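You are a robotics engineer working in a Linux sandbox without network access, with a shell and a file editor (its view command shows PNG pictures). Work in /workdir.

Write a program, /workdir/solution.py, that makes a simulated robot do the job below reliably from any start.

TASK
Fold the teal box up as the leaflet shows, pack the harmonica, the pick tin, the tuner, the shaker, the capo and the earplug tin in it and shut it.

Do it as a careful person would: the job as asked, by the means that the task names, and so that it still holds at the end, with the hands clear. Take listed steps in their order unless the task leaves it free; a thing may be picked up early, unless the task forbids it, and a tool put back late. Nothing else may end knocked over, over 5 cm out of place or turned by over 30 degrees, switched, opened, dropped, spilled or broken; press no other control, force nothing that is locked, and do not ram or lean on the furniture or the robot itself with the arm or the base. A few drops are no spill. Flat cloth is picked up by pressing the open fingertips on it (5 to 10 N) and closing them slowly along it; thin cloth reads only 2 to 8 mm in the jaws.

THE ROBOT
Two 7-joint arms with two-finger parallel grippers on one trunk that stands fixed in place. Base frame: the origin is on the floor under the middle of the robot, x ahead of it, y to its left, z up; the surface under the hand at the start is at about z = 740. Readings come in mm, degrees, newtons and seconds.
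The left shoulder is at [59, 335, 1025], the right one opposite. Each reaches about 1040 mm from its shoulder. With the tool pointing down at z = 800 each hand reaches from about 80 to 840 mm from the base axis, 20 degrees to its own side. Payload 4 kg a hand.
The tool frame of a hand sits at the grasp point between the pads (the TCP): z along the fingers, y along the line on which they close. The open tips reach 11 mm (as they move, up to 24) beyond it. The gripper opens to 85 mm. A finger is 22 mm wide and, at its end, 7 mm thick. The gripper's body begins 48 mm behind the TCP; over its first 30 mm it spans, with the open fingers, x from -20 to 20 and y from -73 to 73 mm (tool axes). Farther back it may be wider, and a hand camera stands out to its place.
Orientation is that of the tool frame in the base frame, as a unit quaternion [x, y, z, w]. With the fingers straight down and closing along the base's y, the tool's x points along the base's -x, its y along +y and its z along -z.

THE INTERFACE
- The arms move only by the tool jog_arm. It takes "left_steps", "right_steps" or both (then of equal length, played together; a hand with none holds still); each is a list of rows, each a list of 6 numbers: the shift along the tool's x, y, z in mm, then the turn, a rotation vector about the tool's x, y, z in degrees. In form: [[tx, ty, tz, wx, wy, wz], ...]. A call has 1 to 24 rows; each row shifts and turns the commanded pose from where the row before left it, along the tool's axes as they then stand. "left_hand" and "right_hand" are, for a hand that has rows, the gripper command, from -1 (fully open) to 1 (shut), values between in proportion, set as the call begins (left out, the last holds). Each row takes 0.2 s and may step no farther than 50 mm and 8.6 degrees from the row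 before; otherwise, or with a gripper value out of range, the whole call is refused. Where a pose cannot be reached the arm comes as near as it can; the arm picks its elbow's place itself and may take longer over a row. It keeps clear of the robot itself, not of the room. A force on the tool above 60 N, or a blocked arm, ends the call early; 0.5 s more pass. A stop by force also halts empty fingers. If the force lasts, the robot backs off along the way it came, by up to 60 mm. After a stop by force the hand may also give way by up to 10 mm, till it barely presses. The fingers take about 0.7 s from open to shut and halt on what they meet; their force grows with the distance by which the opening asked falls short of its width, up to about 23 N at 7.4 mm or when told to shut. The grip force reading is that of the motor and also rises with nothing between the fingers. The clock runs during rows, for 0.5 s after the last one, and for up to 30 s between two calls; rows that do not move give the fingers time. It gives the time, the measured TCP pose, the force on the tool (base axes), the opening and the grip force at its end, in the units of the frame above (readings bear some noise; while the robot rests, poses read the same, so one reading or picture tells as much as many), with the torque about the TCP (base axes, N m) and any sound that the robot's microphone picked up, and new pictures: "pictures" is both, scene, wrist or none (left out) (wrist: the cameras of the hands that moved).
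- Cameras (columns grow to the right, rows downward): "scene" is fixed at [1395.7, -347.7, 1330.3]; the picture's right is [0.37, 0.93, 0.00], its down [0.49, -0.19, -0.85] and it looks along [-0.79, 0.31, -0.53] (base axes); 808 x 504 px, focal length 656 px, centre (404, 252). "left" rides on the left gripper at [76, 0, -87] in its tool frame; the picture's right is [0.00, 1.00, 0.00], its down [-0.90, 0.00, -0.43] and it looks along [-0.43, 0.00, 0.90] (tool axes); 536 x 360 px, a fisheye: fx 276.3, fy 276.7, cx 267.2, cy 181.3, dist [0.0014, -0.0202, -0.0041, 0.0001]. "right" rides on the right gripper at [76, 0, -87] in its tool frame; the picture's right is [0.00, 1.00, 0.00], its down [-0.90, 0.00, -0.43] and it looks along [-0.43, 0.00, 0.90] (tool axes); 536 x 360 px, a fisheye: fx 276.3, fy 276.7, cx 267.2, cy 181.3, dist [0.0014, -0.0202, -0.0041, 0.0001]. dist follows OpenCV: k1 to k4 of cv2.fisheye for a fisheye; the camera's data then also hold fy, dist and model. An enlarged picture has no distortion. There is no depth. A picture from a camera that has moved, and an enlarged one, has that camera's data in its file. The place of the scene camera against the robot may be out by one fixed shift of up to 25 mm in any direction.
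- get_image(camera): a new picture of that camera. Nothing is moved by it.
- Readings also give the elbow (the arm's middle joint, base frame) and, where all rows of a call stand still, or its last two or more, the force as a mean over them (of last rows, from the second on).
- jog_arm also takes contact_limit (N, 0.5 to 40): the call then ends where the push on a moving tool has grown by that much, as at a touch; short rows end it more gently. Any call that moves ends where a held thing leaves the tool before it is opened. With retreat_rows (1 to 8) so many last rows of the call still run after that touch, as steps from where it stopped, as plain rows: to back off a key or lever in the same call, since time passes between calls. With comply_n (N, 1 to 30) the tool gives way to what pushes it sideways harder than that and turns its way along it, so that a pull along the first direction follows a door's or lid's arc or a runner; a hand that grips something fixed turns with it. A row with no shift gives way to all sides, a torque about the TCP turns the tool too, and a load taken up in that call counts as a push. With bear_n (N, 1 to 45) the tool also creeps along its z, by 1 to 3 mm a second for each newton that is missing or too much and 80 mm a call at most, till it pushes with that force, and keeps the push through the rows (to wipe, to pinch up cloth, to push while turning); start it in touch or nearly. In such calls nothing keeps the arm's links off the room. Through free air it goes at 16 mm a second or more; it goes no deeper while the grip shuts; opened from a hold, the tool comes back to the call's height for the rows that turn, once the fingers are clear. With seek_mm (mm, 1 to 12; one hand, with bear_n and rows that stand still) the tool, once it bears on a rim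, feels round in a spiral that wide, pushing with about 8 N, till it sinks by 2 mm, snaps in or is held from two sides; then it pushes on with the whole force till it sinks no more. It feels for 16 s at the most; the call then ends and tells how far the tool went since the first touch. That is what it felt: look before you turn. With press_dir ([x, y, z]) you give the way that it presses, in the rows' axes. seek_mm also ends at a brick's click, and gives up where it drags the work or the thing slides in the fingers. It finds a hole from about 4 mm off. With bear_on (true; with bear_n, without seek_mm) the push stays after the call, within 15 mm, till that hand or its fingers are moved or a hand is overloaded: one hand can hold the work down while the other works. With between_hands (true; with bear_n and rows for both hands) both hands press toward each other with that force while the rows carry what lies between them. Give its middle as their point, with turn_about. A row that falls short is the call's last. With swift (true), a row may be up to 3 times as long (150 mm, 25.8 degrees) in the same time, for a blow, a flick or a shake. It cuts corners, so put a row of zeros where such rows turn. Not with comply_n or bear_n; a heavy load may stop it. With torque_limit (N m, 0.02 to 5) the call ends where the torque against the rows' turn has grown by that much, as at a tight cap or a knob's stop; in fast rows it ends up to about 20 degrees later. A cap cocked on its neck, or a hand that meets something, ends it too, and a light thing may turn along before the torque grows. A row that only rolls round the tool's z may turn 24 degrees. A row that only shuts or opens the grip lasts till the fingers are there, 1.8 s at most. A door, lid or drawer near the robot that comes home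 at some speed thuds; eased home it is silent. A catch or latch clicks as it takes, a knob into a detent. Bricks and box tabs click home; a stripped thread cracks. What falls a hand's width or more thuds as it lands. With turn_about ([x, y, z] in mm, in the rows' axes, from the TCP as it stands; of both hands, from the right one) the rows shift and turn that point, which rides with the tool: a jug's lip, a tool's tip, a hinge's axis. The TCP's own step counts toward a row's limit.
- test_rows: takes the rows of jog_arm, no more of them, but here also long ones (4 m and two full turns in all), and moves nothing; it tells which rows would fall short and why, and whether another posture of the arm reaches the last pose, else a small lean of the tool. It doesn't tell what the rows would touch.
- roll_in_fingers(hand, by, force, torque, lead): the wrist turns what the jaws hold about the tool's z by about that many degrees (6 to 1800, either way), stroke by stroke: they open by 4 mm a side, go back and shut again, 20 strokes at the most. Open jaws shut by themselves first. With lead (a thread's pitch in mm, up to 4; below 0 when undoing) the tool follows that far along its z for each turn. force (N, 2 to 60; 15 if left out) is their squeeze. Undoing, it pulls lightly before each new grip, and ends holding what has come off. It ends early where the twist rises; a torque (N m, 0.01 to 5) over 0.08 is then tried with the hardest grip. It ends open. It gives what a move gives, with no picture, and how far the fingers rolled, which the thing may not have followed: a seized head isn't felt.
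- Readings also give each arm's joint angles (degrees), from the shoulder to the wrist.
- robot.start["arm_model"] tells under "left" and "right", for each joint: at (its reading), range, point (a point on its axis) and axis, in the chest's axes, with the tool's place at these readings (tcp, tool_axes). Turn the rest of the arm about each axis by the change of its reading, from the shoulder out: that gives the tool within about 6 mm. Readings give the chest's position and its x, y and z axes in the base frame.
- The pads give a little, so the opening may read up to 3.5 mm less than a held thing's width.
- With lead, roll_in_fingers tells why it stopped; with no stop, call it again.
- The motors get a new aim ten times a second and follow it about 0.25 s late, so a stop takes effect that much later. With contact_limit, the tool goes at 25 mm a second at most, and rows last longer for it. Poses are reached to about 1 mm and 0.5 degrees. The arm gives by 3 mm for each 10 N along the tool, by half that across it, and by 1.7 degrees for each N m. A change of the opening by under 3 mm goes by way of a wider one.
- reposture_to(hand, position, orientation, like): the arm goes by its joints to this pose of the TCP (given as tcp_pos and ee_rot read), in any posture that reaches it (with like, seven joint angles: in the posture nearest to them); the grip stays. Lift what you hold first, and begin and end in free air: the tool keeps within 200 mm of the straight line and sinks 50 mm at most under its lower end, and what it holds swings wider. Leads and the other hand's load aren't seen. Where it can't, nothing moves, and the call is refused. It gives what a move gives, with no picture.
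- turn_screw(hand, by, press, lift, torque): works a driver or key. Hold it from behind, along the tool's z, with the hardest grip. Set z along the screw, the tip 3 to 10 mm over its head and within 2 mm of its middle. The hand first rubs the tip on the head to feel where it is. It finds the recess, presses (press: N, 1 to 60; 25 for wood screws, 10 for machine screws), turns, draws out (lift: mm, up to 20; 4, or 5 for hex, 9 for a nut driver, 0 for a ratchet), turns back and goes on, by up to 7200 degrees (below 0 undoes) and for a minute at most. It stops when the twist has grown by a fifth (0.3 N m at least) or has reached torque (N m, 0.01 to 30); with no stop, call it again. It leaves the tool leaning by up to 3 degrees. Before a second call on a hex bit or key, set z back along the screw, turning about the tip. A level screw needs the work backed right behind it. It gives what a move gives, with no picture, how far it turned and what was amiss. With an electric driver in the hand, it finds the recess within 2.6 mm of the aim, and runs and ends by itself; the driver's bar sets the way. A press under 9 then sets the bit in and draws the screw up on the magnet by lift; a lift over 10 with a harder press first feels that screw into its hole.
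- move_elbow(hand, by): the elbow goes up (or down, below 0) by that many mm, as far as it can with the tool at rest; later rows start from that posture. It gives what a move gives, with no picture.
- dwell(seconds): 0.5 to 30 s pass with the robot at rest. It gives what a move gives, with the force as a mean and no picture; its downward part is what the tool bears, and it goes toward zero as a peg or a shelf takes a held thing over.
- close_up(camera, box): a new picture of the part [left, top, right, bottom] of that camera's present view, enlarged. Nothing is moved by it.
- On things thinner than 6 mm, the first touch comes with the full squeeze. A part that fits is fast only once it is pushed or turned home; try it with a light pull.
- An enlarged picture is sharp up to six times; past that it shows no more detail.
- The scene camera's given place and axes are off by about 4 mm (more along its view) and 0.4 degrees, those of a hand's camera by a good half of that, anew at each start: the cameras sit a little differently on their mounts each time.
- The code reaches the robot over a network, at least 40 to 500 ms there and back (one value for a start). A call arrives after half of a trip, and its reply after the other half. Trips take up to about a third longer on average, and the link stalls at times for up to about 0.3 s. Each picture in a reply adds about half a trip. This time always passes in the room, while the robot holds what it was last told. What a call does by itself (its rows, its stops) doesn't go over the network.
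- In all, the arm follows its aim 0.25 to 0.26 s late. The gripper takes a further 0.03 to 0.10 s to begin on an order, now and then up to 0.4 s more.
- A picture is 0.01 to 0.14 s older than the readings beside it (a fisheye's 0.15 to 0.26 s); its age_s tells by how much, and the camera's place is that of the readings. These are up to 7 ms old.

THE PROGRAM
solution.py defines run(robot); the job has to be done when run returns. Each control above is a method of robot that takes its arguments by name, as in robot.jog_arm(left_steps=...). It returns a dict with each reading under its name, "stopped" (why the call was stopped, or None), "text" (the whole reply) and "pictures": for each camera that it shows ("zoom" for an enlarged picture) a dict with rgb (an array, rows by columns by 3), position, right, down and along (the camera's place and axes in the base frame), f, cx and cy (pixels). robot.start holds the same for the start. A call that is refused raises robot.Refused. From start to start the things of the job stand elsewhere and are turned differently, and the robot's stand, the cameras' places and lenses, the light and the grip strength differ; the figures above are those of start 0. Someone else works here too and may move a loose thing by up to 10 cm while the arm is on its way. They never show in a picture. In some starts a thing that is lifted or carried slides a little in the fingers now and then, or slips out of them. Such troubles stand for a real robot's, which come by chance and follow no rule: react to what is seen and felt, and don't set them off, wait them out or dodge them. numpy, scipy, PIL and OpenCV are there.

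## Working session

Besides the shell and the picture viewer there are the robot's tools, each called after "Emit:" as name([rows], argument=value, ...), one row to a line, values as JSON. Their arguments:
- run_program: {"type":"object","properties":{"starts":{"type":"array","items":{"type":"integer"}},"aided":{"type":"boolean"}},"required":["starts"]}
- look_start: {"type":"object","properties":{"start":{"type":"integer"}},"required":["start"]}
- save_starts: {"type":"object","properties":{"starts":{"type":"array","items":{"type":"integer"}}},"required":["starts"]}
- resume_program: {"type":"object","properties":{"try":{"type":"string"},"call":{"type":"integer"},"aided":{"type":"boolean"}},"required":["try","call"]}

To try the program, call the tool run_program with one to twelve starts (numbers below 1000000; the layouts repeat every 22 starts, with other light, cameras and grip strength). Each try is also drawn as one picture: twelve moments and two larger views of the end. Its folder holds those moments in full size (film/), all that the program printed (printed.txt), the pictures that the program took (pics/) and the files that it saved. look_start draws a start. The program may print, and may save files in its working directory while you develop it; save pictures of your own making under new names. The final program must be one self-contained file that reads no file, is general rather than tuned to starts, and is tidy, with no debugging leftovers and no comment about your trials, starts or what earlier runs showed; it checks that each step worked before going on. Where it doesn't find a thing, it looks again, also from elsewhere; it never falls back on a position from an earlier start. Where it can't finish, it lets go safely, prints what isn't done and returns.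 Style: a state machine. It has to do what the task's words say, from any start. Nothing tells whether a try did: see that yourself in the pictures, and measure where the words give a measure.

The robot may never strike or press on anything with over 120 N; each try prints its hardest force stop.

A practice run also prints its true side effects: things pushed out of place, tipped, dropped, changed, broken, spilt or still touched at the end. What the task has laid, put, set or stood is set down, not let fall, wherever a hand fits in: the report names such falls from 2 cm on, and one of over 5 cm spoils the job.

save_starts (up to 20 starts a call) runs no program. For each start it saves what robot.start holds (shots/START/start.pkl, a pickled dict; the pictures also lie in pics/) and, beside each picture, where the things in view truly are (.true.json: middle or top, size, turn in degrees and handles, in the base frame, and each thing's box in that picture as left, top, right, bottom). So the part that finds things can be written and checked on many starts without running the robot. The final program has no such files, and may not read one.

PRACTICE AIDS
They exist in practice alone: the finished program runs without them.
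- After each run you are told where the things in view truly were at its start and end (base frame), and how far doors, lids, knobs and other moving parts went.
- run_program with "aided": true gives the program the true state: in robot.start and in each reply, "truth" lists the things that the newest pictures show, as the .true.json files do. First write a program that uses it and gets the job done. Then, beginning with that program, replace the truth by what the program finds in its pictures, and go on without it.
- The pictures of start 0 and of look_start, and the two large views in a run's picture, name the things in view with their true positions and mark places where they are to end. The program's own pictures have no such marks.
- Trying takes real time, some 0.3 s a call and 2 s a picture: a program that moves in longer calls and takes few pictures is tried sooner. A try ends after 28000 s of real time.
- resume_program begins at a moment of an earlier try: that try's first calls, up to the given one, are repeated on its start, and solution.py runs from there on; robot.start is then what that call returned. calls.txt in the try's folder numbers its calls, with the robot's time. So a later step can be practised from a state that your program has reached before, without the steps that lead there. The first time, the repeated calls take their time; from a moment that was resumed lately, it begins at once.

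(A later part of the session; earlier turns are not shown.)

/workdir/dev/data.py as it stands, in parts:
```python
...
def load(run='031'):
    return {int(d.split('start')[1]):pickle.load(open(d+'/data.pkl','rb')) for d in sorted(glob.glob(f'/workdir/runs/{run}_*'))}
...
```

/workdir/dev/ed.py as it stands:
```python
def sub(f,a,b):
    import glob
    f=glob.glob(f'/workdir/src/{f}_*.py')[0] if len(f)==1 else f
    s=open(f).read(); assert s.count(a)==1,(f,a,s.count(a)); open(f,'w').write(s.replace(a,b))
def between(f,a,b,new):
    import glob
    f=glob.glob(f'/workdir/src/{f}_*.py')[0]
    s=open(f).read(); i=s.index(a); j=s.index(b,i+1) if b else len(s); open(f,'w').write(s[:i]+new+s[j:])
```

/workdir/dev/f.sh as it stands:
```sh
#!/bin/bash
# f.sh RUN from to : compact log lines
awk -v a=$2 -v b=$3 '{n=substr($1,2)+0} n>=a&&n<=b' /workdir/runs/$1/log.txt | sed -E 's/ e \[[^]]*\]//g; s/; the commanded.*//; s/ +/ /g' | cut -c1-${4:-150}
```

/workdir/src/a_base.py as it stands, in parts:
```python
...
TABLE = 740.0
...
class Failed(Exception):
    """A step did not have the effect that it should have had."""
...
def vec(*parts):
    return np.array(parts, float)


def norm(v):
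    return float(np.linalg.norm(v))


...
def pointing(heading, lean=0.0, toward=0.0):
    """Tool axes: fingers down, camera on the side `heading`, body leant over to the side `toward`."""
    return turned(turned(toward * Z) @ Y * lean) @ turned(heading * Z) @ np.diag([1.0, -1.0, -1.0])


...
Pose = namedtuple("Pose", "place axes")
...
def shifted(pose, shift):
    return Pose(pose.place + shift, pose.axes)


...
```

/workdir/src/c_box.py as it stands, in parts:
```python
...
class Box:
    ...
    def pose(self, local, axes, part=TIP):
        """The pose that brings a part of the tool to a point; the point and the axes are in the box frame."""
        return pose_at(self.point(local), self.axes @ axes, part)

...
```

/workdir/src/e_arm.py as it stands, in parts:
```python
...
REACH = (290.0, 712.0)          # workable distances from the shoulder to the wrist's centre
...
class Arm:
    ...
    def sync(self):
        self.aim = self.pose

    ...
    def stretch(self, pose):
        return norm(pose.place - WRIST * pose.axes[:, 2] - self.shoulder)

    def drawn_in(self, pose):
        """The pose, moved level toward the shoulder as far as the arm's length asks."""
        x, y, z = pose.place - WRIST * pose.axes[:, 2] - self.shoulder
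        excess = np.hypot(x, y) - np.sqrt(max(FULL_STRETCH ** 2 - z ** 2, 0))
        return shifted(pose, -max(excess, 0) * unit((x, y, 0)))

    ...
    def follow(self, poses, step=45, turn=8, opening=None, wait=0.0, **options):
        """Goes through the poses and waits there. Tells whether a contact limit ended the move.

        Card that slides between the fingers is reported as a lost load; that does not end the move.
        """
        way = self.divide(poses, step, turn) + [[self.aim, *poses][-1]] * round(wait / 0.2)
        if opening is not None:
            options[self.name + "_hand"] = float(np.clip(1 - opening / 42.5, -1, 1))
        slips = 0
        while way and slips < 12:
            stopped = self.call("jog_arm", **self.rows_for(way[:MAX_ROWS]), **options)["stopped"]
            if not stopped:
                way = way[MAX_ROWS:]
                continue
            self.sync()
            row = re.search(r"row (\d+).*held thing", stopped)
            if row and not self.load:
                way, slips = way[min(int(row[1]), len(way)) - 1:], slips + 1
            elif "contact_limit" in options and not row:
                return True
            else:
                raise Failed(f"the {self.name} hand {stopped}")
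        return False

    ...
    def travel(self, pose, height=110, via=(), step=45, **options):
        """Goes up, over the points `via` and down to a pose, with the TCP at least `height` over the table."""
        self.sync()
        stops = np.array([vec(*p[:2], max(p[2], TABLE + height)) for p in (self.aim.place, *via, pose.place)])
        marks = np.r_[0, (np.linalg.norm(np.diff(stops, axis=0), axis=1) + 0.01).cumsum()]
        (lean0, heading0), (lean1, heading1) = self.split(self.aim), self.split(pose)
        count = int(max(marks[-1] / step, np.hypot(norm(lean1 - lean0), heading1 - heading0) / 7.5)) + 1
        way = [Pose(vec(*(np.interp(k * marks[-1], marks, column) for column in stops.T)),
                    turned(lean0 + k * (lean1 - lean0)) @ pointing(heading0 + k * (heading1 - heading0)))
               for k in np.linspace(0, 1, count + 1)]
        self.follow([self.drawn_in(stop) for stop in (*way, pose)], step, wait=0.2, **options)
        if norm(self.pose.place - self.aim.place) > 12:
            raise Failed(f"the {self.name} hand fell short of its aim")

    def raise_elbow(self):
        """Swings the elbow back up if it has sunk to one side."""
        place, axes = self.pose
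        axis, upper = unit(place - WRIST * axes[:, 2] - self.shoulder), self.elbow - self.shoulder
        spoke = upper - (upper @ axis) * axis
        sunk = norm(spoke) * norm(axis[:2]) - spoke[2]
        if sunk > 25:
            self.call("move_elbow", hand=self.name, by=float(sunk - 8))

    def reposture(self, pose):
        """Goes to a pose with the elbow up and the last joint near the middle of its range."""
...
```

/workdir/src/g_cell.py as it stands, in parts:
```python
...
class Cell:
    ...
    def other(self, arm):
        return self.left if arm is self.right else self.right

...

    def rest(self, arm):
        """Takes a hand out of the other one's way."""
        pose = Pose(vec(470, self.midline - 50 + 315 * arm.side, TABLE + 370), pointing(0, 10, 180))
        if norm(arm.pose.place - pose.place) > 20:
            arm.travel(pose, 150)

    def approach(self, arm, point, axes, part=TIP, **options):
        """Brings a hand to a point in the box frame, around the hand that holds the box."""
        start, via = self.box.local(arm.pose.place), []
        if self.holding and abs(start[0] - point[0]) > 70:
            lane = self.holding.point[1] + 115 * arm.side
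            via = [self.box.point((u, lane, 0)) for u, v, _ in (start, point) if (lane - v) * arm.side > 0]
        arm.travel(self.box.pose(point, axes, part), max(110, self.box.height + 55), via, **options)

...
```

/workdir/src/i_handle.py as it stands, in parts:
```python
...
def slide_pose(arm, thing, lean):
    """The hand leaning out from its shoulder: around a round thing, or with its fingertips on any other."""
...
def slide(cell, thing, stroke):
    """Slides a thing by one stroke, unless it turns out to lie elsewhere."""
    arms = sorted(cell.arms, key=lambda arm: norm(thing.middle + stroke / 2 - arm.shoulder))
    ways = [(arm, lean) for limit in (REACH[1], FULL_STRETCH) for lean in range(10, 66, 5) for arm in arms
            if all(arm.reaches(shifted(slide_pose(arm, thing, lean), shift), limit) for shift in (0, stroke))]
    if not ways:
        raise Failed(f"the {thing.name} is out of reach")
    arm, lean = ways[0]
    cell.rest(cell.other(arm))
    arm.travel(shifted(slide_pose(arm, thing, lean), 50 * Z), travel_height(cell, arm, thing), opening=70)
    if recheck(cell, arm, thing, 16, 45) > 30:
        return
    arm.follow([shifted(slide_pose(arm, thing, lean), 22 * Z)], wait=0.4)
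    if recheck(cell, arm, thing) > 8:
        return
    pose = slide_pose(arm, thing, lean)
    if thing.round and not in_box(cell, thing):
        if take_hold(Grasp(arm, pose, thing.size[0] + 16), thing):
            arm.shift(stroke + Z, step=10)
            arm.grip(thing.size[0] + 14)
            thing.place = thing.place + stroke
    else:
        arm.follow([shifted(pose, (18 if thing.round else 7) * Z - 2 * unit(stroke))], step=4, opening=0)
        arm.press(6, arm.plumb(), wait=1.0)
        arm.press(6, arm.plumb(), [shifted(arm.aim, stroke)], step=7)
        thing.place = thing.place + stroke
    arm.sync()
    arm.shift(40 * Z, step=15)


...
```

```bash
cd /workdir; dev/f.sh 044_start140 250 312 170; ls runs/044_start140 runs/044_start140/film
```

```text
[250 464s] . front_wall/shift R tip [ 1.2 -129.7 78.7] F [-0.8 0.9 0. ] g 0 
[253 464s] LOOK front_wall/look/track v78 ['fw'] True q 0.85 0.6s fw=39 wt=39(34) iw=22(27) ns=84 nfe=90 nbe=90 fs=86 ffe=89 fbe=88 x=544 y=-76 yaw=-3
[254 470s] . front_wall/roll_over/approach/travel R tip [ -0.7 -127.5 98.5] F [ 0.1 0.2 -0.7] g 46 
[255 472s] . front_wall/roll_over/settle R tip [ -0.3 -133.9 48.3] F [ 0.7 0. -0.4] g 46 
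[256 474s] . front_wall/roll_over R tip [ 1.2 -60.2 52.9] F [-0.3 -4.6 2. ] g 47 
[257 477s] . front_wall/roll_over R tip [ -0.5 -56.7 43.5] F [-0.9 -2. 0.7] g 44 
[258 478s] . front_wall/roll_over R tip [ 0.3 -58. 43.7] F [-0.7 -0.1 0.7] g 40 !! stopped in row 2 (right hand): the held thing left the tool
[259 479s] . front_wall/roll_over R tip [ -0. -56.6 40.4] F [-0.4 -1.1 2.7] g 40 !! stopped in row 3 (right hand): the held thing left the tool
[260 480s] . front_wall/roll_over R tip [ -0.3 -58. 35.5] F [-0.9 -0.2 3.9] g 39 
[261 482s] . front_wall/roll_over R tip [ 0.1 -57.8 30.4] F [-1.3 0.1 3.9] g 36 
[262 483s] . front_wall/roll_over R tip [ -0.1 -57.8 21.9] F [-0.4 0.4 4.5] g 35 
[263 486s] . front_wall/roll_over R tip [ -0.2 -55.8 2.3] F [-0.7 1.1 1.7] g 48 
[264 487s] . front_wall/roll_over R tip [ -0.4 -58.1 1.9] F [ 0.3 8.3 -0.6] g 39 
[265 490s] . front_wall/roll_over/trace R tip [ -0.5 -59.8 2. ] F [ 0.6 7.9 -1.4] g 39 
[266 494s] . front_wall/roll_over/trace R tip [ -0.9 -64.2 2.1] F [ 0.6 9.9 -3.8] g 38 
[266 494s] FAILED front wall the rolled front wall is 38 mm thick
[267 496s] . let_go/grip R tip [ -1.3 -64.8 2.3] F [-0.6 -1.8 -0.7] g 48 
[268 498s] . let_go/shift R tip [ 0.4 -69.5 46.7] F [-0.7 -1. -0.4] g 48 
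[269 500s] . let_go/shift R tip [ -0. -69.9 176.7] F [ 0.5 -0.6 -0.3] g 48 
[270 502s] . let_go/release/ease_off/shift L tip [-2.1 19.8 6.4] F [ 0.5 -1.3 2. ] g 0 
[271 503s] . let_go/release/ease_off/shift L tip [-1.1 20.1 54.9] F [-0.7 0.4 0.2] g 0 
[272 505s] . let_go/shift L tip [-1.2 33.9 92.9] F [-0.1 0.4 0.4] g 0 
[273 507s] . let_go/shift L tip [ -1.8 34.1 222.9] F [0.3 0.3 0.7] g 0 
[273 507s] STATE clear again [540. -80. 0.]
[274 510s] . clear_again/look_again/tour/travel L tip [-119.4 210. 365.4] F [-0. 0.2 -0.4] g 85 
[275 514s] . clear_again/look_again/tour/travel R tip [-105.6 -131. 366.5] F [ 0.4 -0.3 -0.7] g 85 
[279 519s] . clear_again/look_again/tour/travel L tip [141.3 180.3 370.7] F [-0.1 -0.8 0.5] g 85 
[280 522s] . clear_again/look_again/tour/travel R tip [ 155.6 -119.8 370.2] F [0.5 0.1 0.1] g 85 
[283 522s] LOOK clear_again/look_again/track v81 ['fw', 'wt', 'iw'] True q 0.83 7.8s fw=72(49) wt=27(39) iw=15(62) ns=86 nfe=88 nbe=90 fs=89(86) ffe=89 fbe=88 x=542 y=-82
[283 522s] fit clear_again/look_again/spot_things/find_thing v86 capo [ 852.5 -121.5 -79.9] 0.74 err [-1.5 0.5] 0 z [740.0, 759.0] tilt 0
[283 522s] fit clear_again/look_again/spot_things/find_thing v86 capo [ 855.5 -121. -79.9] 0.57 err [1.5 1. ] 0 z [740.0, 759.0] tilt 0
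[283 522s] fit clear_again/look_again/spot_things/find_thing v86 capo [ 852.5 -121.5 -79.9] 0.74 err [-1.5 0.5] 0 z [740.0, 759.0] tilt 0
[283 522s] fit clear_again/look_again/spot_things/find_thing v86 capo [ 855.5 -121. -79.9] 0.57 err [1.5 1. ] 0 z [740.0, 759.0] tilt 0
[283 522s] fit clear_again/look_again/spot_things/find_thing v86 capo [1069. -16. 86.6] 0.48 err [215. 106.] -13 z [740.0, 759.0] tilt 0
[283 522s] fit clear_again/look_again/spot_things/find_thing v86 capo [1064. -16.5 88.9] 0.50 err [210. 105.5] -11 z [740.0, 759.0] tilt 0
[283 522s] fit clear_again/look_again/spot_things/find_thing v86 capo [ 852.5 -121.5 -79.9] 0.74 err [-1.5 0.5] 0 z [740.0, 759.0] tilt 0
[283 522s] fit clear_again/look_again/spot_things/find_thing v86 capo [ 855.5 -121. -79.9] 0.57 err [1.5 1. ] 0 z [740.0, 759.0] tilt 0
[283 522s] fit clear_again/look_again/spot_things/find_thing v86 earplug tin [876. 97. 0.] 0.77 err [-2. 0.] 13 z [740.0, 759.0] tilt 0
[283 522s] fit clear_again/look_again/spot_things/find_thing v86 earplug tin [873. 94.5 -52.9] 0.56 err [-5. -2.5] -40 z [740.0, 759.0] tilt 0
[283 522s] fit clear_again/look_again/spot_things/find_thing v86 earplug tin [876. 97. 0.] 0.77 err [-2. 0.] 13 z [740.0, 759.0] tilt 0
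[283 522s] fit clear_again/look_again/spot_things/find_thing v86 earplug tin [876. 96.5 -73.1] 0.55 err [-2. -0.5] -60 z [740.0, 759.0] tilt 0
[283 522s] fit clear_again/look_again/spot_things/find_thing v86 pick tin [319.5 21.5 0. ] 0.86 err [-1.5 0.5] 0 z [740.0, 757.0] tilt 0
[283 522s] fit clear_again/look_again/spot_things/find_thing v86 pick tin [320. 16. 0.] 0.56 err [-1. -5.] 0 z [740.0, 757.0] tilt 0
[283 522s] fit clear_again/look_again/spot_things/find_thing v86 pick tin [319.5 21.5 0. ] 0.86 err [-1.5 0.5] 0 z [740.0, 757.0] tilt 0
[283 522s] fit clear_again/look_again/spot_things/find_thing v86 pick tin [320. 16. 0.] 0.56 err [-1. -5.] 0 z [740.0, 757.0] tilt 0
[283 522s] fit clear_again/look_again/spot_things/find_thing v86 tuner [318. -59.5 -13.5] 0.83 err [-1. 0.5] 2 z [740.0, 762.0] tilt 0
[283 522s] fit clear_again/look_again/spot_things/find_thing v86 tuner [320.5 -61.5 10.1] 0.59 err [ 1.5 -1.5] 25 z [740.0, 762.0] tilt 0
[283 522s] fit clear_again/look_again/spot_things/find_thing v86 tuner [318. -59.5 -13.5] 0.83 err [-1. 0.5] 2 z [740.0, 762.0] tilt 0
[283 522s] fit clear_again/look_again/spot_things/find_thing v86 tuner [320.5 -61.5 10.1] 0.59 err [ 1.5 -1.5] 25 z [740.0, 762.0] tilt 0
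[283 522s] fit clear_again/look_again/spot_things/find_thing v86 shaker [902.5 -4. 46.1] 0.77 err [-1.5 0. ] 0 z [740.0, 761.0] tilt 0
[283 522s] fit clear_again/look_again/spot_things/find_thing v86 shaker [904.5 -7. 46.1] 0.58 err [ 0.5 -3. ] 0 z [740.0, 761.0] tilt 0
[283 522s] fit clear_again/look_again/spot_things/find_thing v86 shaker [902.5 -4. 46.1] 0.77 err [-1.5 0. ] 0 z [740.0, 761.0] tilt 0
[283 522s] fit clear_again/look_again/spot_things/find_thing v86 shaker [904.5 -7. 46.1] 0.58 err [ 0.5 -3. ] 0 z [740.0, 761.0] tilt 0
[283 522s] fit clear_again/look_again/spot_things/find_thing v86 harmonica [ 306. -150.5 14.6] 0.77 err [ 0. -0.5] -0 z [740.0, 760.0] tilt 0
[283 522s] fit clear_again/look_again/spot_things/find_thing v86 harmonica [ 305.5 -150.5 14.6] 0.67 err [-0.5 -0.5] -0 z [740.0, 760.0] tilt 0
[283 522s] STATE front wall [540. -80. 0.]
[284 542s] . front_wall/hold/approach/travel R tip [ -0.8 -163.1 120.5] F [ 0.7 -0.1 -0.4] g 0 
[285 547s] . front_wall/hold/approach/travel L tip [-0.8 27.1 27.3] F [-0.4 -0.6 0.2] g 0 
[286 548s] . front_wall/hold/settle L tip [-0.5 26.5 9.1] F [-1.2 0.1 0.9] g 0 
[287 550s] . front_wall/hold/settle L tip [ 0.2 25.5 8.3] F [-0.3 0.1 -0.4] g 0 
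[288 552s] . front_wall/hold/press L tip [ 0. 25.4 6.1] F [-0.7 0.4 34.6] g 0 
[291 552s] LOOK front_wall/hold/look/track v87 [] True q 0.78 0.2s fw=75(49) wt=25(39) iw=14(62) ns=85 nfe=88 nbe=90 fs=87 ffe=91(88) fbe=88 x=543 y=-82 yaw=-3
[292 556s] . front_wall/roll_over/approach/travel R tip [ 0.3 -128. 97.9] F [ 0.6 -0.4 0. ] g 46 
[293 558s] . front_wall/roll_over/settle R tip [ -0.6 -133.8 48.7] F [ 0. -0.1 0.7] g 46 
[294 561s] . front_wall/roll_over R tip [ 0.9 -60.1 51.8] F [-0.3 -3.7 0.5] g 46 
[295 563s] . front_wall/roll_over R tip [ 0.5 -57.3 43.2] F [-0.2 -2.2 0.5] g 44 
[296 565s] . front_wall/roll_over R tip [ -0.7 -62.5 33.1] F [-1.7 -6.9 0.1] g 45 
[297 566s] . front_wall/roll_over R tip [ -0.3 -60.9 31.2] F [-2.6 -3.4 5.3] g 45 
[298 568s] . front_wall/roll_over R tip [ -0.4 -60.3 27.2] F [-4.9 -5.5 14.5] g 43 
[299 570s] . front_wall/roll_over R tip [ 0.2 -57.4 3.2] F [-1.6 -1.3 2.2] g 33 
[300 571s] . front_wall/roll_over R tip [ 0.4 -61.3 3. ] F [ 0.6 2.7 -0.3] g 24 !! stopped in row 2 (right hand): the held thing left the tool
[301 572s] . front_wall/roll_over R tip [ 0.5 -62.5 3.1] F [ 1.1 3.4 -1.9] g 25 
[302 576s] . front_wall/roll_over/trace R tip [ 0.3 -68.1 3.4] F [ 0. -2.5 0.9] g 9 
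[303 577s] . front_wall/seat_tabs/trace R tip [ -0.2 -67.1 8.3] F [-0.3 3.4 -1.4] g 16 
[304 579s] . front_wall/seat_tabs/trace R tip [ 24. -67.7 12.2] F [-2.3 2.3 0.3] g 16 
[305 581s] . front_wall/seat_tabs/grip R tip [ 24.1 -68.1 11.9] F [-1.1 1.7 0.7] g 9 
[306 582s] . front_wall/seat_tabs/release/ease_off/shift L tip [-0.2 25.4 6.4] F [ 1.7 -1.4 3.1] g 0 
[307 584s] . front_wall/seat_tabs/release/ease_off/shift L tip [ 0.1 25.4 54.6] F [ 0.1 -0.7 0.3] g 0 
[308 586s] . front_wall/seat_tabs/trace L tip [-49.2 9.7 74.8] F [ 0.6 -0.3 0.9] g 0 
[309 588s] . front_wall/seat_tabs/raise_elbow 
[310 590s] . front_wall/seat_tabs/trace L tip [-49.4 -67.9 69. ] F [ 0.1 0.6 -0.3] g 0 
[311 591s] . front_wall/seat_tabs/settle L tip [-49.2 -67.9 60.6] F [0.5 0.3 0.6] g 0 
[312 594s] . front_wall/seat_tabs/press L tip [-50.7 -65. 50.6] F [-3. 4.7 42.8] g 0 !! heard: click, click
runs/044_start140:
calls.txt
dbg.pkl
film
film.png
log.txt
pics
printed.txt
solution.py

runs/044_start140/film:
00_0s.png
01_43s.png
02_88s.png
03_130s.png
04_187s.png
05_261s.png
06_410s.png
07_522s.png
08_681s.png
09_800s.png
10_940s.png
11_1094s.png
```

```bash
cd /workdir; for r in 044_start144 044_start135; do awk '{n=substr($1,2)+0} n>=280&&n<=362' runs/$r/log.txt | grep "L tip" | sed -E 's/ F \[[^]]*\]//; s/ +/ /g' | cut -c1-140 | awk 'NR%2==0' | head -32; echo; done
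```

```text
[282 476s] . front_wall/seat_tabs/trace L tip [-49.8 25.2 91.2] g 0 e [ 129 107 1374] 
[288 485s] . lid_flaps/draw_back/make_room/pick_up/rest/travel L tip [-48.9 358.5 345.9] g 0 e [ 106 335 1441] 
[304 511s] . clear_again/look_again/tour/travel L tip [176. 222.5 370.4] g 85 e [ 208 303 1415] 
[334 570s] . lid_flaps/crease/hold/approach/travel L tip [ 1.8 281.8 120.4] g 0 e [ 249 332 1397] 
[343 583s] . lid_flaps/crease/fold_wing/lift_edge/descend/trace L tip [-151.1 194.8 5.3] g 0 e [ 268 271 1384] 
[345 585s] . lid_flaps/crease/fold_wing/lift_edge/settle L tip [-151.1 194.8 5.4] g 0 e [ 267 271 1383] 
[347 587s] . lid_flaps/crease/fold_wing/lift_edge/settle L tip [-148.5 191.9 4. ] g 0 e [ 273 265 1385] 
[349 591s] . lid_flaps/crease/fold_wing/lift_edge/press L tip [-142.1 192.1 0.2] g 0 e [ 282 268 1374] 
[351 595s] . lid_flaps/crease/fold_wing/lift_edge/press L tip [-125.4 192.9 30.6] g 0 e [ 252 275 1393] 
[353 598s] . lid_flaps/crease/fold_wing/trace L tip [-105.6 192.5 19.7] g 0 e [ 275 275 1382] 
[355 610s] . lid_flaps/crease/fold_wing/trace L tip [-112. 200.2 84.9] g 0 e [ 351 518 1260] 
[360 615s] . let_go/shift L tip [-135.5 204.3 125.1] g 0 e [ 326 547 1266] !! the left upper arm leant on something, up to 50 N / hardest pr
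[362 618s] . let_go/shift L tip [-150.5 188.6 167.8] g 0 e [ 300 540 1300] !! hardest press of base, trunk or arm so far: 49 N

[289 483s] . front_wall/seat_tabs/release/ease_off/shift L tip [-0.7 20.4 54.1] g 0 e [ 308 148 1307] 
[292 489s] . front_wall/seat_tabs/trace L tip [-50.6 -66. 71.6] g 0 e [ 163 31 1301] 
[294 490s] . front_wall/seat_tabs/settle L tip [-49.2 -67.4 60.6] g 0 e [ 162 24 1295] 
[299 498s] . front_wall/seat_tabs/ease_off/shift L tip [-51.3 -65. 51.2] g 0 e [ 164 21 1294] 
[302 501s] . front_wall/seat_tabs/trace L tip [-51. 25.8 91. ] g 0 e [ 162 81 1347] 
[308 509s] . lid_flaps/crease/hold/approach/travel L tip [ -0.8 286.1 120.6] g 0 e [ 303 320 1369] 
[316 522s] . lid_flaps/crease/fold_wing/lift_edge/descend/trace L tip [-148.4 191.5 3.2] g 0 e [ 300 235 1355] 
[318 524s] . lid_flaps/crease/fold_wing/lift_edge/settle L tip [-148.2 191.5 3.6] g 0 e [ 300 235 1355] 
[320 526s] . lid_flaps/crease/fold_wing/lift_edge/settle L tip [-148.4 192.9 4. ] g 0 e [ 300 235 1355] 
[322 529s] . lid_flaps/crease/fold_wing/lift_edge/press L tip [-141.7 192.5 0. ] g 0 e [ 309 233 1350] 
[324 533s] . lid_flaps/crease/fold_wing/lift_edge/press L tip [-121. 192.4 30.2] g 0 e [ 299 248 1361] 
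[326 536s] . lid_flaps/crease/fold_wing/trace L tip [-103.2 191.4 21.1] g 0 e [ 310 244 1350] 
[328 544s] . lid_flaps/crease/fold_wing/trace L tip [-112.8 200.6 83.7] g 0 e [ 181 214 1408] 
[333 551s] . lid_flaps/crease/fold_flap/lift_edge/descend/trace L tip [ -0.5 306.7 3.4] g 0 e [ 382 385 1289] 
[335 553s] . lid_flaps/crease/fold_flap/lift_edge/settle L tip [ -0.6 307. 3.6] g 0 e [ 382 385 1289] 
[337 556s] . lid_flaps/crease/fold_flap/lift_edge/shift L tip [ 1.4 308.2 0. ] g 0 e [ 383 387 1287] 
[339 560s] . lid_flaps/crease/fold_flap/lift_edge/press L tip [ 0.5 298.4 10.8] g 0 e [ 384 376 1293] 
[341 563s] . lid_flaps/crease/fold_flap/lift_edge/shift L tip [ 1.3 305.4 38.2] g 0 e [ 363 389 1308] 
[343 569s] . lid_flaps/crease/fold_flap/trace L tip [ -1. 290.3 82.9] g 0 e [ 345 379 1330] 
[348 577s] . lid_flaps/crease/fold_wing/lift_edge/descend/trace L tip [148.6 190.9 3.6] g 0 e [ 436 241 1190] 
[350 579s] . lid_flaps/crease/fold_wing/lift_edge/settle L tip [148.4 190.7 3.3] g 0 e [ 436 241 1190] 
[352 582s] . lid_flaps/crease/fold_wing/lift_edge/shift L tip [149.8 191.9 -0.1] g 0 e [ 434 238 1188] 
[354 585s] . lid_flaps/crease/fold_wing/lift_edge/press L tip [139.7 192.8 5. ] g 0 e [ 427 242 1208] 
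[356 588s] . lid_flaps/crease/fold_wing/lift_edge/press L tip [118.3 193.7 34.9] g 0 e [ 409 247 1246] 
[358 591s] . lid_flaps/crease/fold_wing/trace L tip [105. 192.4 25.2] g 0 e [ 409 249 1244] 
[360 598s] . lid_flaps/crease/fold_wing/trace L tip [112.9 208.7 87.1] g 0 e [ 398 258 1266] 
```

```bash
cd /workdir; for r in 044_start144 044_start143 044_start146 041_start101 041_start102 044_start135 042_start121 042_start122; do echo $r $(grep "STATE sides" runs/$r/log.txt | cut -d' ' -f5-); grep "fold_wing/trace L tip \[ *-" runs/$r/log.txt | sed -E 's/ F \[[^]]*\]//; s/ +/ /g; s/lid_flaps.crease.//' | cut -c1-140 ; done; python - <<'E'
import pickle
s=pickle.load(open('/workdir/shots/0/start.pkl','rb'))
for j in s['arm_model']['left'].get('joints',[]) if isinstance(s['arm_model']['left'],dict) else []: print(j)
E
```

```text
044_start144 [500. 15. 0.]
[353 598s] . fold_wing/trace L tip [-105.6 192.5 19.7] g 0 e [ 275 275 1382] 
[354 603s] . fold_wing/trace L tip [-68.5 200.5 7.7] g 0 e [ 273 224 1373] 
[355 610s] . fold_wing/trace L tip [-112. 200.2 84.9] g 0 e [ 351 518 1260] 
044_start143 [500. 10. 0.]
[309 597s] . fold_wing/trace L tip [-104. 192.1 22. ] g 0 e [ 278 274 1378] 
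[310 602s] . fold_wing/trace L tip [-65.8 199.6 9. ] g 0 e [ 255 184 1368] 
[311 605s] . fold_wing/trace L tip [-113.2 199.4 85.4] g 0 e [ 147 231 1423] 
044_start146 [505. 20. -10.]
[304 471s] . fold_wing/trace L tip [-103.9 192. 20.7] g 0 e [ 288 237 1368] 
[305 476s] . fold_wing/trace L tip [-66.3 200.1 8.5] g 0 e [ 301 283 1367] 
[306 479s] . fold_wing/trace L tip [-111.9 199.6 85. ] g 0 e [ 191 283 1425] 
041_start101 [500. 15. 0.]
[282 474s] . fold_wing/trace L tip [-105.7 189.9 23.5] g 0 e [ 260 224 1379] 
[283 479s] . fold_wing/trace L tip [-66.9 198.7 8.8] g 0 e [ 268 208 1373] 
[284 482s] . fold_wing/trace L tip [-112.3 197.7 85.5] g 0 e [ 139 212 1419] 
041_start102 [500. 15. 0.]
[295 508s] . fold_wing/trace L tip [-102.9 191.9 22. ] g 0 e [ 268 227 1375] 
[296 514s] . fold_wing/trace L tip [-63.6 200.3 8.8] g 0 e [ 274 225 1370] 
[297 516s] . fold_wing/trace L tip [-112.1 196.4 84.4] g 0 e [ 149 225 1422] 
044_start135 [530. -75. 0.]
[326 536s] . fold_wing/trace L tip [-103.2 191.4 21.1] g 0 e [ 310 244 1350] 
[327 542s] . fold_wing/trace L tip [-67. 199.9 9.4] g 0 e [ 250 149 1357] 
[328 544s] . fold_wing/trace L tip [-112.8 200.6 83.7] g 0 e [ 181 214 1408] 
042_start121 [500. 15. 0.]
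[300 572s] . fold_wing/trace L tip [-104. 193.3 21.9] g 0 e [ 288 265 1371] 
[301 577s] . fold_wing/trace L tip [-65.3 201.8 9.2] g 0 e [ 297 303 1367] 
[302 580s] . fold_wing/trace L tip [-110.5 202.4 84.6] g 0 e [ 191 307 1422] 
042_start122 [500. 15. 0.]
[305 480s] . fold_wing/trace L tip [-103.3 193.1 22.1] g 0 e [ 281 269 1375] 
[306 485s] . fold_wing/trace L tip [-66.5 200.9 8.2] g 0 e [ 283 234 1370] 
[307 488s] . fold_wing/trace L tip [-111.5 199.6 86.3] g 0 e [ 166 259 1426] 
```

```bash
cd /workdir/dev; cat ed.py; python - <<'E'
from ed import *
sub('e','''        self.follow([self.drawn_in(stop) for stop in (*way, pose)], step, wait=0.2, **options)
        if norm(self.pose.place - self.aim.place) > 12:
            raise Failed(f"the {self.name} hand fell short of its aim")
''','''        self.follow([self.drawn_in(stop) for stop in (*way, pose)], step, wait=0.2, **options)
        self.arrive()

    def arrive(self):
        """Waits while the hand still creeps toward its aim, as it does when the arm is nearly straight."""
        for _ in range(4):
            before = self.pose.place
            if norm(before - self.aim.place) > 4 or self.stretch(self.aim) > REACH[1] - 15:
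                self.follow([], wait=0.2)
            if norm(self.pose.place - before) < 0.7:
                break
        if norm(self.pose.place - self.aim.place) > 12:
            raise Failed(f"the {self.name} hand fell short of its aim")
''')
sub('e','''        self.sync()
        stops = np.array''','''        if self.side * (self.elbow - self.shoulder)[1] > 85:
            self.raise_elbow()
        self.sync()
        stops = np.array''')
sub('i','''    arm.follow([shifted(slide_pose(arm, thing, lean), 22 * Z)], wait=0.4)
''','''    arm.follow([shifted(slide_pose(arm, thing, lean), 22 * Z)], wait=0.4)
    arm.arrive()
''')
sub('i','''    cell.rest(cell.other(arm))
    arm.travel(shifted(slide_pose''','''    cell.rest(cell.other(arm), thing)
    arm.travel(shifted(slide_pose''')
sub('i','''        cell.rest(cell.other(arm))
        arm.travel(shifted(grasp.pose, 60''','''        cell.rest(cell.other(arm), thing)
        arm.travel(shifted(grasp.pose, 60''')
between('g','    def rest(self, arm):','    def approach(','''    def rest(self, arm, thing=None):
        """Takes a hand out of the other one's way, and away from the thing which that one goes for."""
        place = vec(470, self.midline - 50 + 315 * arm.side, TABLE + 370)
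        if thing and norm((thing.middle - place)[:2]) < 160:
            place[:2] = 330, 320 * arm.side
        if norm(arm.pose.place - place) > 20:
            arm.travel(Pose(place, pointing(0, 10, 180)), 150)

''')
E
grep -n "def let_go" -A22 ../src/g_cell.py | head -3; grep -n "def rest" -B2 -A12 ../src/g_cell.py; awk '{n=substr($1,2)+0} n>=480&&n<=545' ../runs/044_start132/log.txt | grep -v "find_thing\|tour" | sed -E 's/ e \[[^]]*\]//g; s/ +/ /g; s/pack.pick_up.//' | cut -c1-120
```

```text
def sub(f,a,b):
    import glob
    f=glob.glob(f'/workdir/src/{f}_*.py')[0] if len(f)==1 else f
    s=open(f).read(); assert s.count(a)==1,(f,a,s.count(a)); open(f,'w').write(s.replace(a,b))
def between(f,a,b,new):
    import glob
    f=glob.glob(f'/workdir/src/{f}_*.py')[0]
    s=open(f).read(); i=s.index(a); j=s.index(b,i+1) if b else len(s); open(f,'w').write(s[:i]+new+s[j:])
105:    def let_go(self):
106-        """Puts back what is carried and lifts both hands clear, the one that holds the box last."""
107-        for arm in sorted(self.arms, key=lambda arm: bool(self.holding) and self.holding.hand == arm.name):
56-        return 0.0 if self.place is None else self.place[1] + 60
57-
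58:    def rest(self, arm, thing=None):
59-        """Takes a hand out of the other one's way, and away from the thing which that one goes for."""
60-        place = vec(470, self.midline - 50 + 315 * arm.side, TABLE + 370)
61-        if thing and norm((thing.middle - place)[:2]) < 160:
62-            place[:2] = 330, 320 * arm.side
63-        if norm(arm.pose.place - place) > 20:
64-            arm.travel(Pose(place, pointing(0, 10, 180)), 150)
65-
66-    def approach(self, arm, point, axes, part=TIP, **options):
67-        """Brings a hand to a point in the box frame, around the hand that holds the box."""
68-        start, via = self.box.local(arm.pose.place), []
69-        if self.holding and abs(start[0] - point[0]) > 70:
70-            lane = self.holding.point[1] + 115 * arm.side
[480 735s] fit pack/set_down v139 earplug tin [583.1 -51.8 89. ] 0.57 err [0.1 2.2] -79 z [772.0, 791.0] tilt 0
[481 737s] . pack/set_down L tip [53. 28.6 12.3] F [-0.3 -0. 0.3] g 38 
[482 738s] . pack/set_down L tip [59. 28.7 8.1] F [-0.1 -0.3 1.2] g 38 
[483 739s] . pack/set_down/grip L tip [59.1 28.6 6.9] F [ 0.3 0. -0.1] g 45 
[484 741s] . pack/set_down L tip [52.4 28.4 78.2] F [-0.1 0.5 1. ] g 45 
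[485 742s] . pack/set_down/shift L tip [ 53.1 27.9 103.9] F [ 0.2 -1.1 0.2] g 71 
[486 742s] fit pack/set_down/recheck v140 earplug tin [590.1 -54.2 89. ] 0.57 err [0.1 1.8] -79 z [743.0, 762.0] tilt 0
[487 746s] . slide/travel L tip [493.1 178.4 91.4] F [ 0.9 -0.9 2.8] g 71 
[488 746s] fit slide/recheck v141 shaker [1025.5 87. -3.4] 0.49 err [14.5 -2. ] -0 z [740.0, 761.0] tilt 0
[489 748s] . slide L tip [501.1 174.9 60.5] F [ 0.5 -0.1 0.5] g 71 
[490 748s] fit slide/recheck v142 shaker [1007. 91.5 -2.2] 0.40 err [-4. 2.5] 1 z [740.0, 761.0] tilt 0
[491 749s] . slide/recheck/shift L tip [406.2 197.8 107.2] F [ 0.2 -0.5 -1.4] g 85 
[493 751s] . slide/recheck/shift L tip [348.6 211.3 176.9] F [ 0.4 0. -0.3] g 85 
[495 754s] . slide/travel L tip [488.7 177.7 94.6] F [-0.1 -0.3 3.3] g 70 
[495 754s] FAILED pack the left hand fell short of its aim
[496 755s] . let_go/grip L tip [485.8 178.9 82. ] F [ 0.9 -1.1 0.5] g 80 
[497 757s] . let_go/shift L tip [451.7 186.2 101.5] F [ 0.4 -0.4 0.3] g 80 
[498 758s] . let_go/shift L tip [453.9 185.4 231.3] F [ 0.6 -0.3 -0.8] g 80 
[498 758s] STATE look again [530. -75. 0.]
[508 770s] LOOK look_again/track v145 ['bw', 'l', 'f'] True q 0.87 4.7s fw=90 wt=90(87) iw=90(92) f=50 ns=90 nfe=90 nbe=
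[508 770s] STATE pack [530. -75. 0.]
[509 779s] . slide/rest/travel R tip [ -54.1 -298.6 345.3] F [0.4 0.3 0. ] g 85 
[510 783s] . slide/travel L tip [481.6 173.1 80.9] F [-0.2 -0.1 -0.4] g 70 
[511 783s] fit slide/recheck v151 shaker [1010.5 89. -3.4] 0.75 err [-0.5 0. ] -0 z [740.0, 761.0] tilt 0
[512 785s] . slide L tip [480.8 172.8 50.8] F [ 0.2 -0.1 -0.2] g 70 
[513 785s] fit slide/recheck v152 shaker [1007.5 91. -3.4] 0.58 err [-3.5 2. ] -0 z [740.0, 761.0] tilt 0
[514 786s] . slide L tip [479.8 174.7 37.8] F [-0.9 0.1 -1.2] g 0 
[515 788s] . slide/press L tip [477. 176.1 30.4] F [ 1.1 -0.2 3.4] g 0 
[516 792s] . slide/press L tip [370.6 203.2 30.3] F [ 0.7 -0.6 3.2] g 0 
[517 794s] . slide/shift L tip [370.1 203.3 64.9] F [0.1 0.6 0.7] g 0 
[518 797s] . slide/travel L tip [375. 204.6 76.4] F [-0.1 -0.3 0.3] g 70 
[519 797s] fit slide/recheck v153 shaker [903.7 118. -3.4] 0.75 err [-0.3 -0. ] -0 z [740.0, 761.0] tilt 0
[520 798s] . slide L tip [377.5 202.8 49.2] F [-0.4 0.1 0.4] g 70 
[521 798s] fit slide/recheck v154 shaker [904.7 118. -3.4] 0.74 err [ 0.7 -0. ] -0 z [740.0, 761.0] tilt 0
[522 800s] . slide L tip [380.2 202.8 33.8] F [ 0.3 -0.6 0.3] g 0 
[523 801s] . slide/press L tip [378.3 203.4 27.1] F [-0.3 -0.2 3.1] g 0 
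[524 805s] . slide/press L tip [272.6 230.6 27.2] F [ 1. -0.7 4.2] g 0 
[525 806s] . slide/shift L tip [271.2 231.3 63.7] F [ 0.6 0.9 -0.5] g 0 
[526 809s] . slide/travel L tip [274. 228.9 72.6] F [ 0.2 0.6 -0.2] g 70 
[527 809s] fit slide/recheck v155 shaker [798. 146.9 -3.4] 0.74 err [-0. 0.9] -0 z [740.0, 761.0] tilt 0
[528 810s] . slide L tip [273.5 229.9 45.2] F [ 0.5 -0.3 0. ] g 70 
[529 810s] fit slide/recheck v156 shaker [798. 146.9 -3.4] 0.73 err [-0. 0.9] -0 z [740.0, 761.0] tilt 0
[530 812s] . slide L tip [275.6 229.4 30.5] F [-0.2 -0.3 -0.3] g 0 
[531 814s] . slide/press L tip [274.1 229.7 23.6] F [ 0.5 -0.4 5.9] g 0 
[532 816s] . slide/press L tip [208.5 254.9 23.8] F [0.1 0.1 3.2] g 0 
[533 817s] . slide/shift L tip [207.7 255.8 60.5] F [ 0.1 0.6 -0.4] g 0 
[534 820s] . travel L tip [198.5 258.3 65.9] F [-0.6 -0.7 -0.9] g 56 
[535 820s] fit recheck v157 shaker [732.8 173.2 -3.4] 0.73 err [-0.2 0.2] -0 z [740.0, 761.0] tilt 0
[536 821s] . travel L tip [197.4 257.9 30.7] F [-0.3 -0.9 -0.6] g 56 
[537 821s] fit recheck v158 shaker [732.3 173.7 -3.4] 0.73 err [-0.7 0.7] -0 z [740.0, 761.0] tilt 0
[538 823s] . take_hold L tip [196.4 258.5 5.8] F [-0.3 0.5 -0.1] g 56 
[539 824s] . take_hold/grip L tip [196.7 258.7 6.5] F [-0.3 -0.2 -0.4] g 32 
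[540 825s] . shift L tip [197.7 258.2 19.1] F [ 0.1 -0.8 0.1] g 32 
[541 830s] . pack/travel L tip [-23.1 17.5 69.4] F [ 0.2 -0.2 -0.1] g 32 
[544 830s] LOOK pack/look/track v159 [] True q 0.77 0.2s fw=90 wt=90(87) iw=90(92) f=50 ns=90 nfe=90 nbe=88 nW=93 fs=90 
[545 832s] . pack/set_down/travel L tip [-23.4 17.4 36.8] F [-0.5 -0.3 -0.1] g 32 
```

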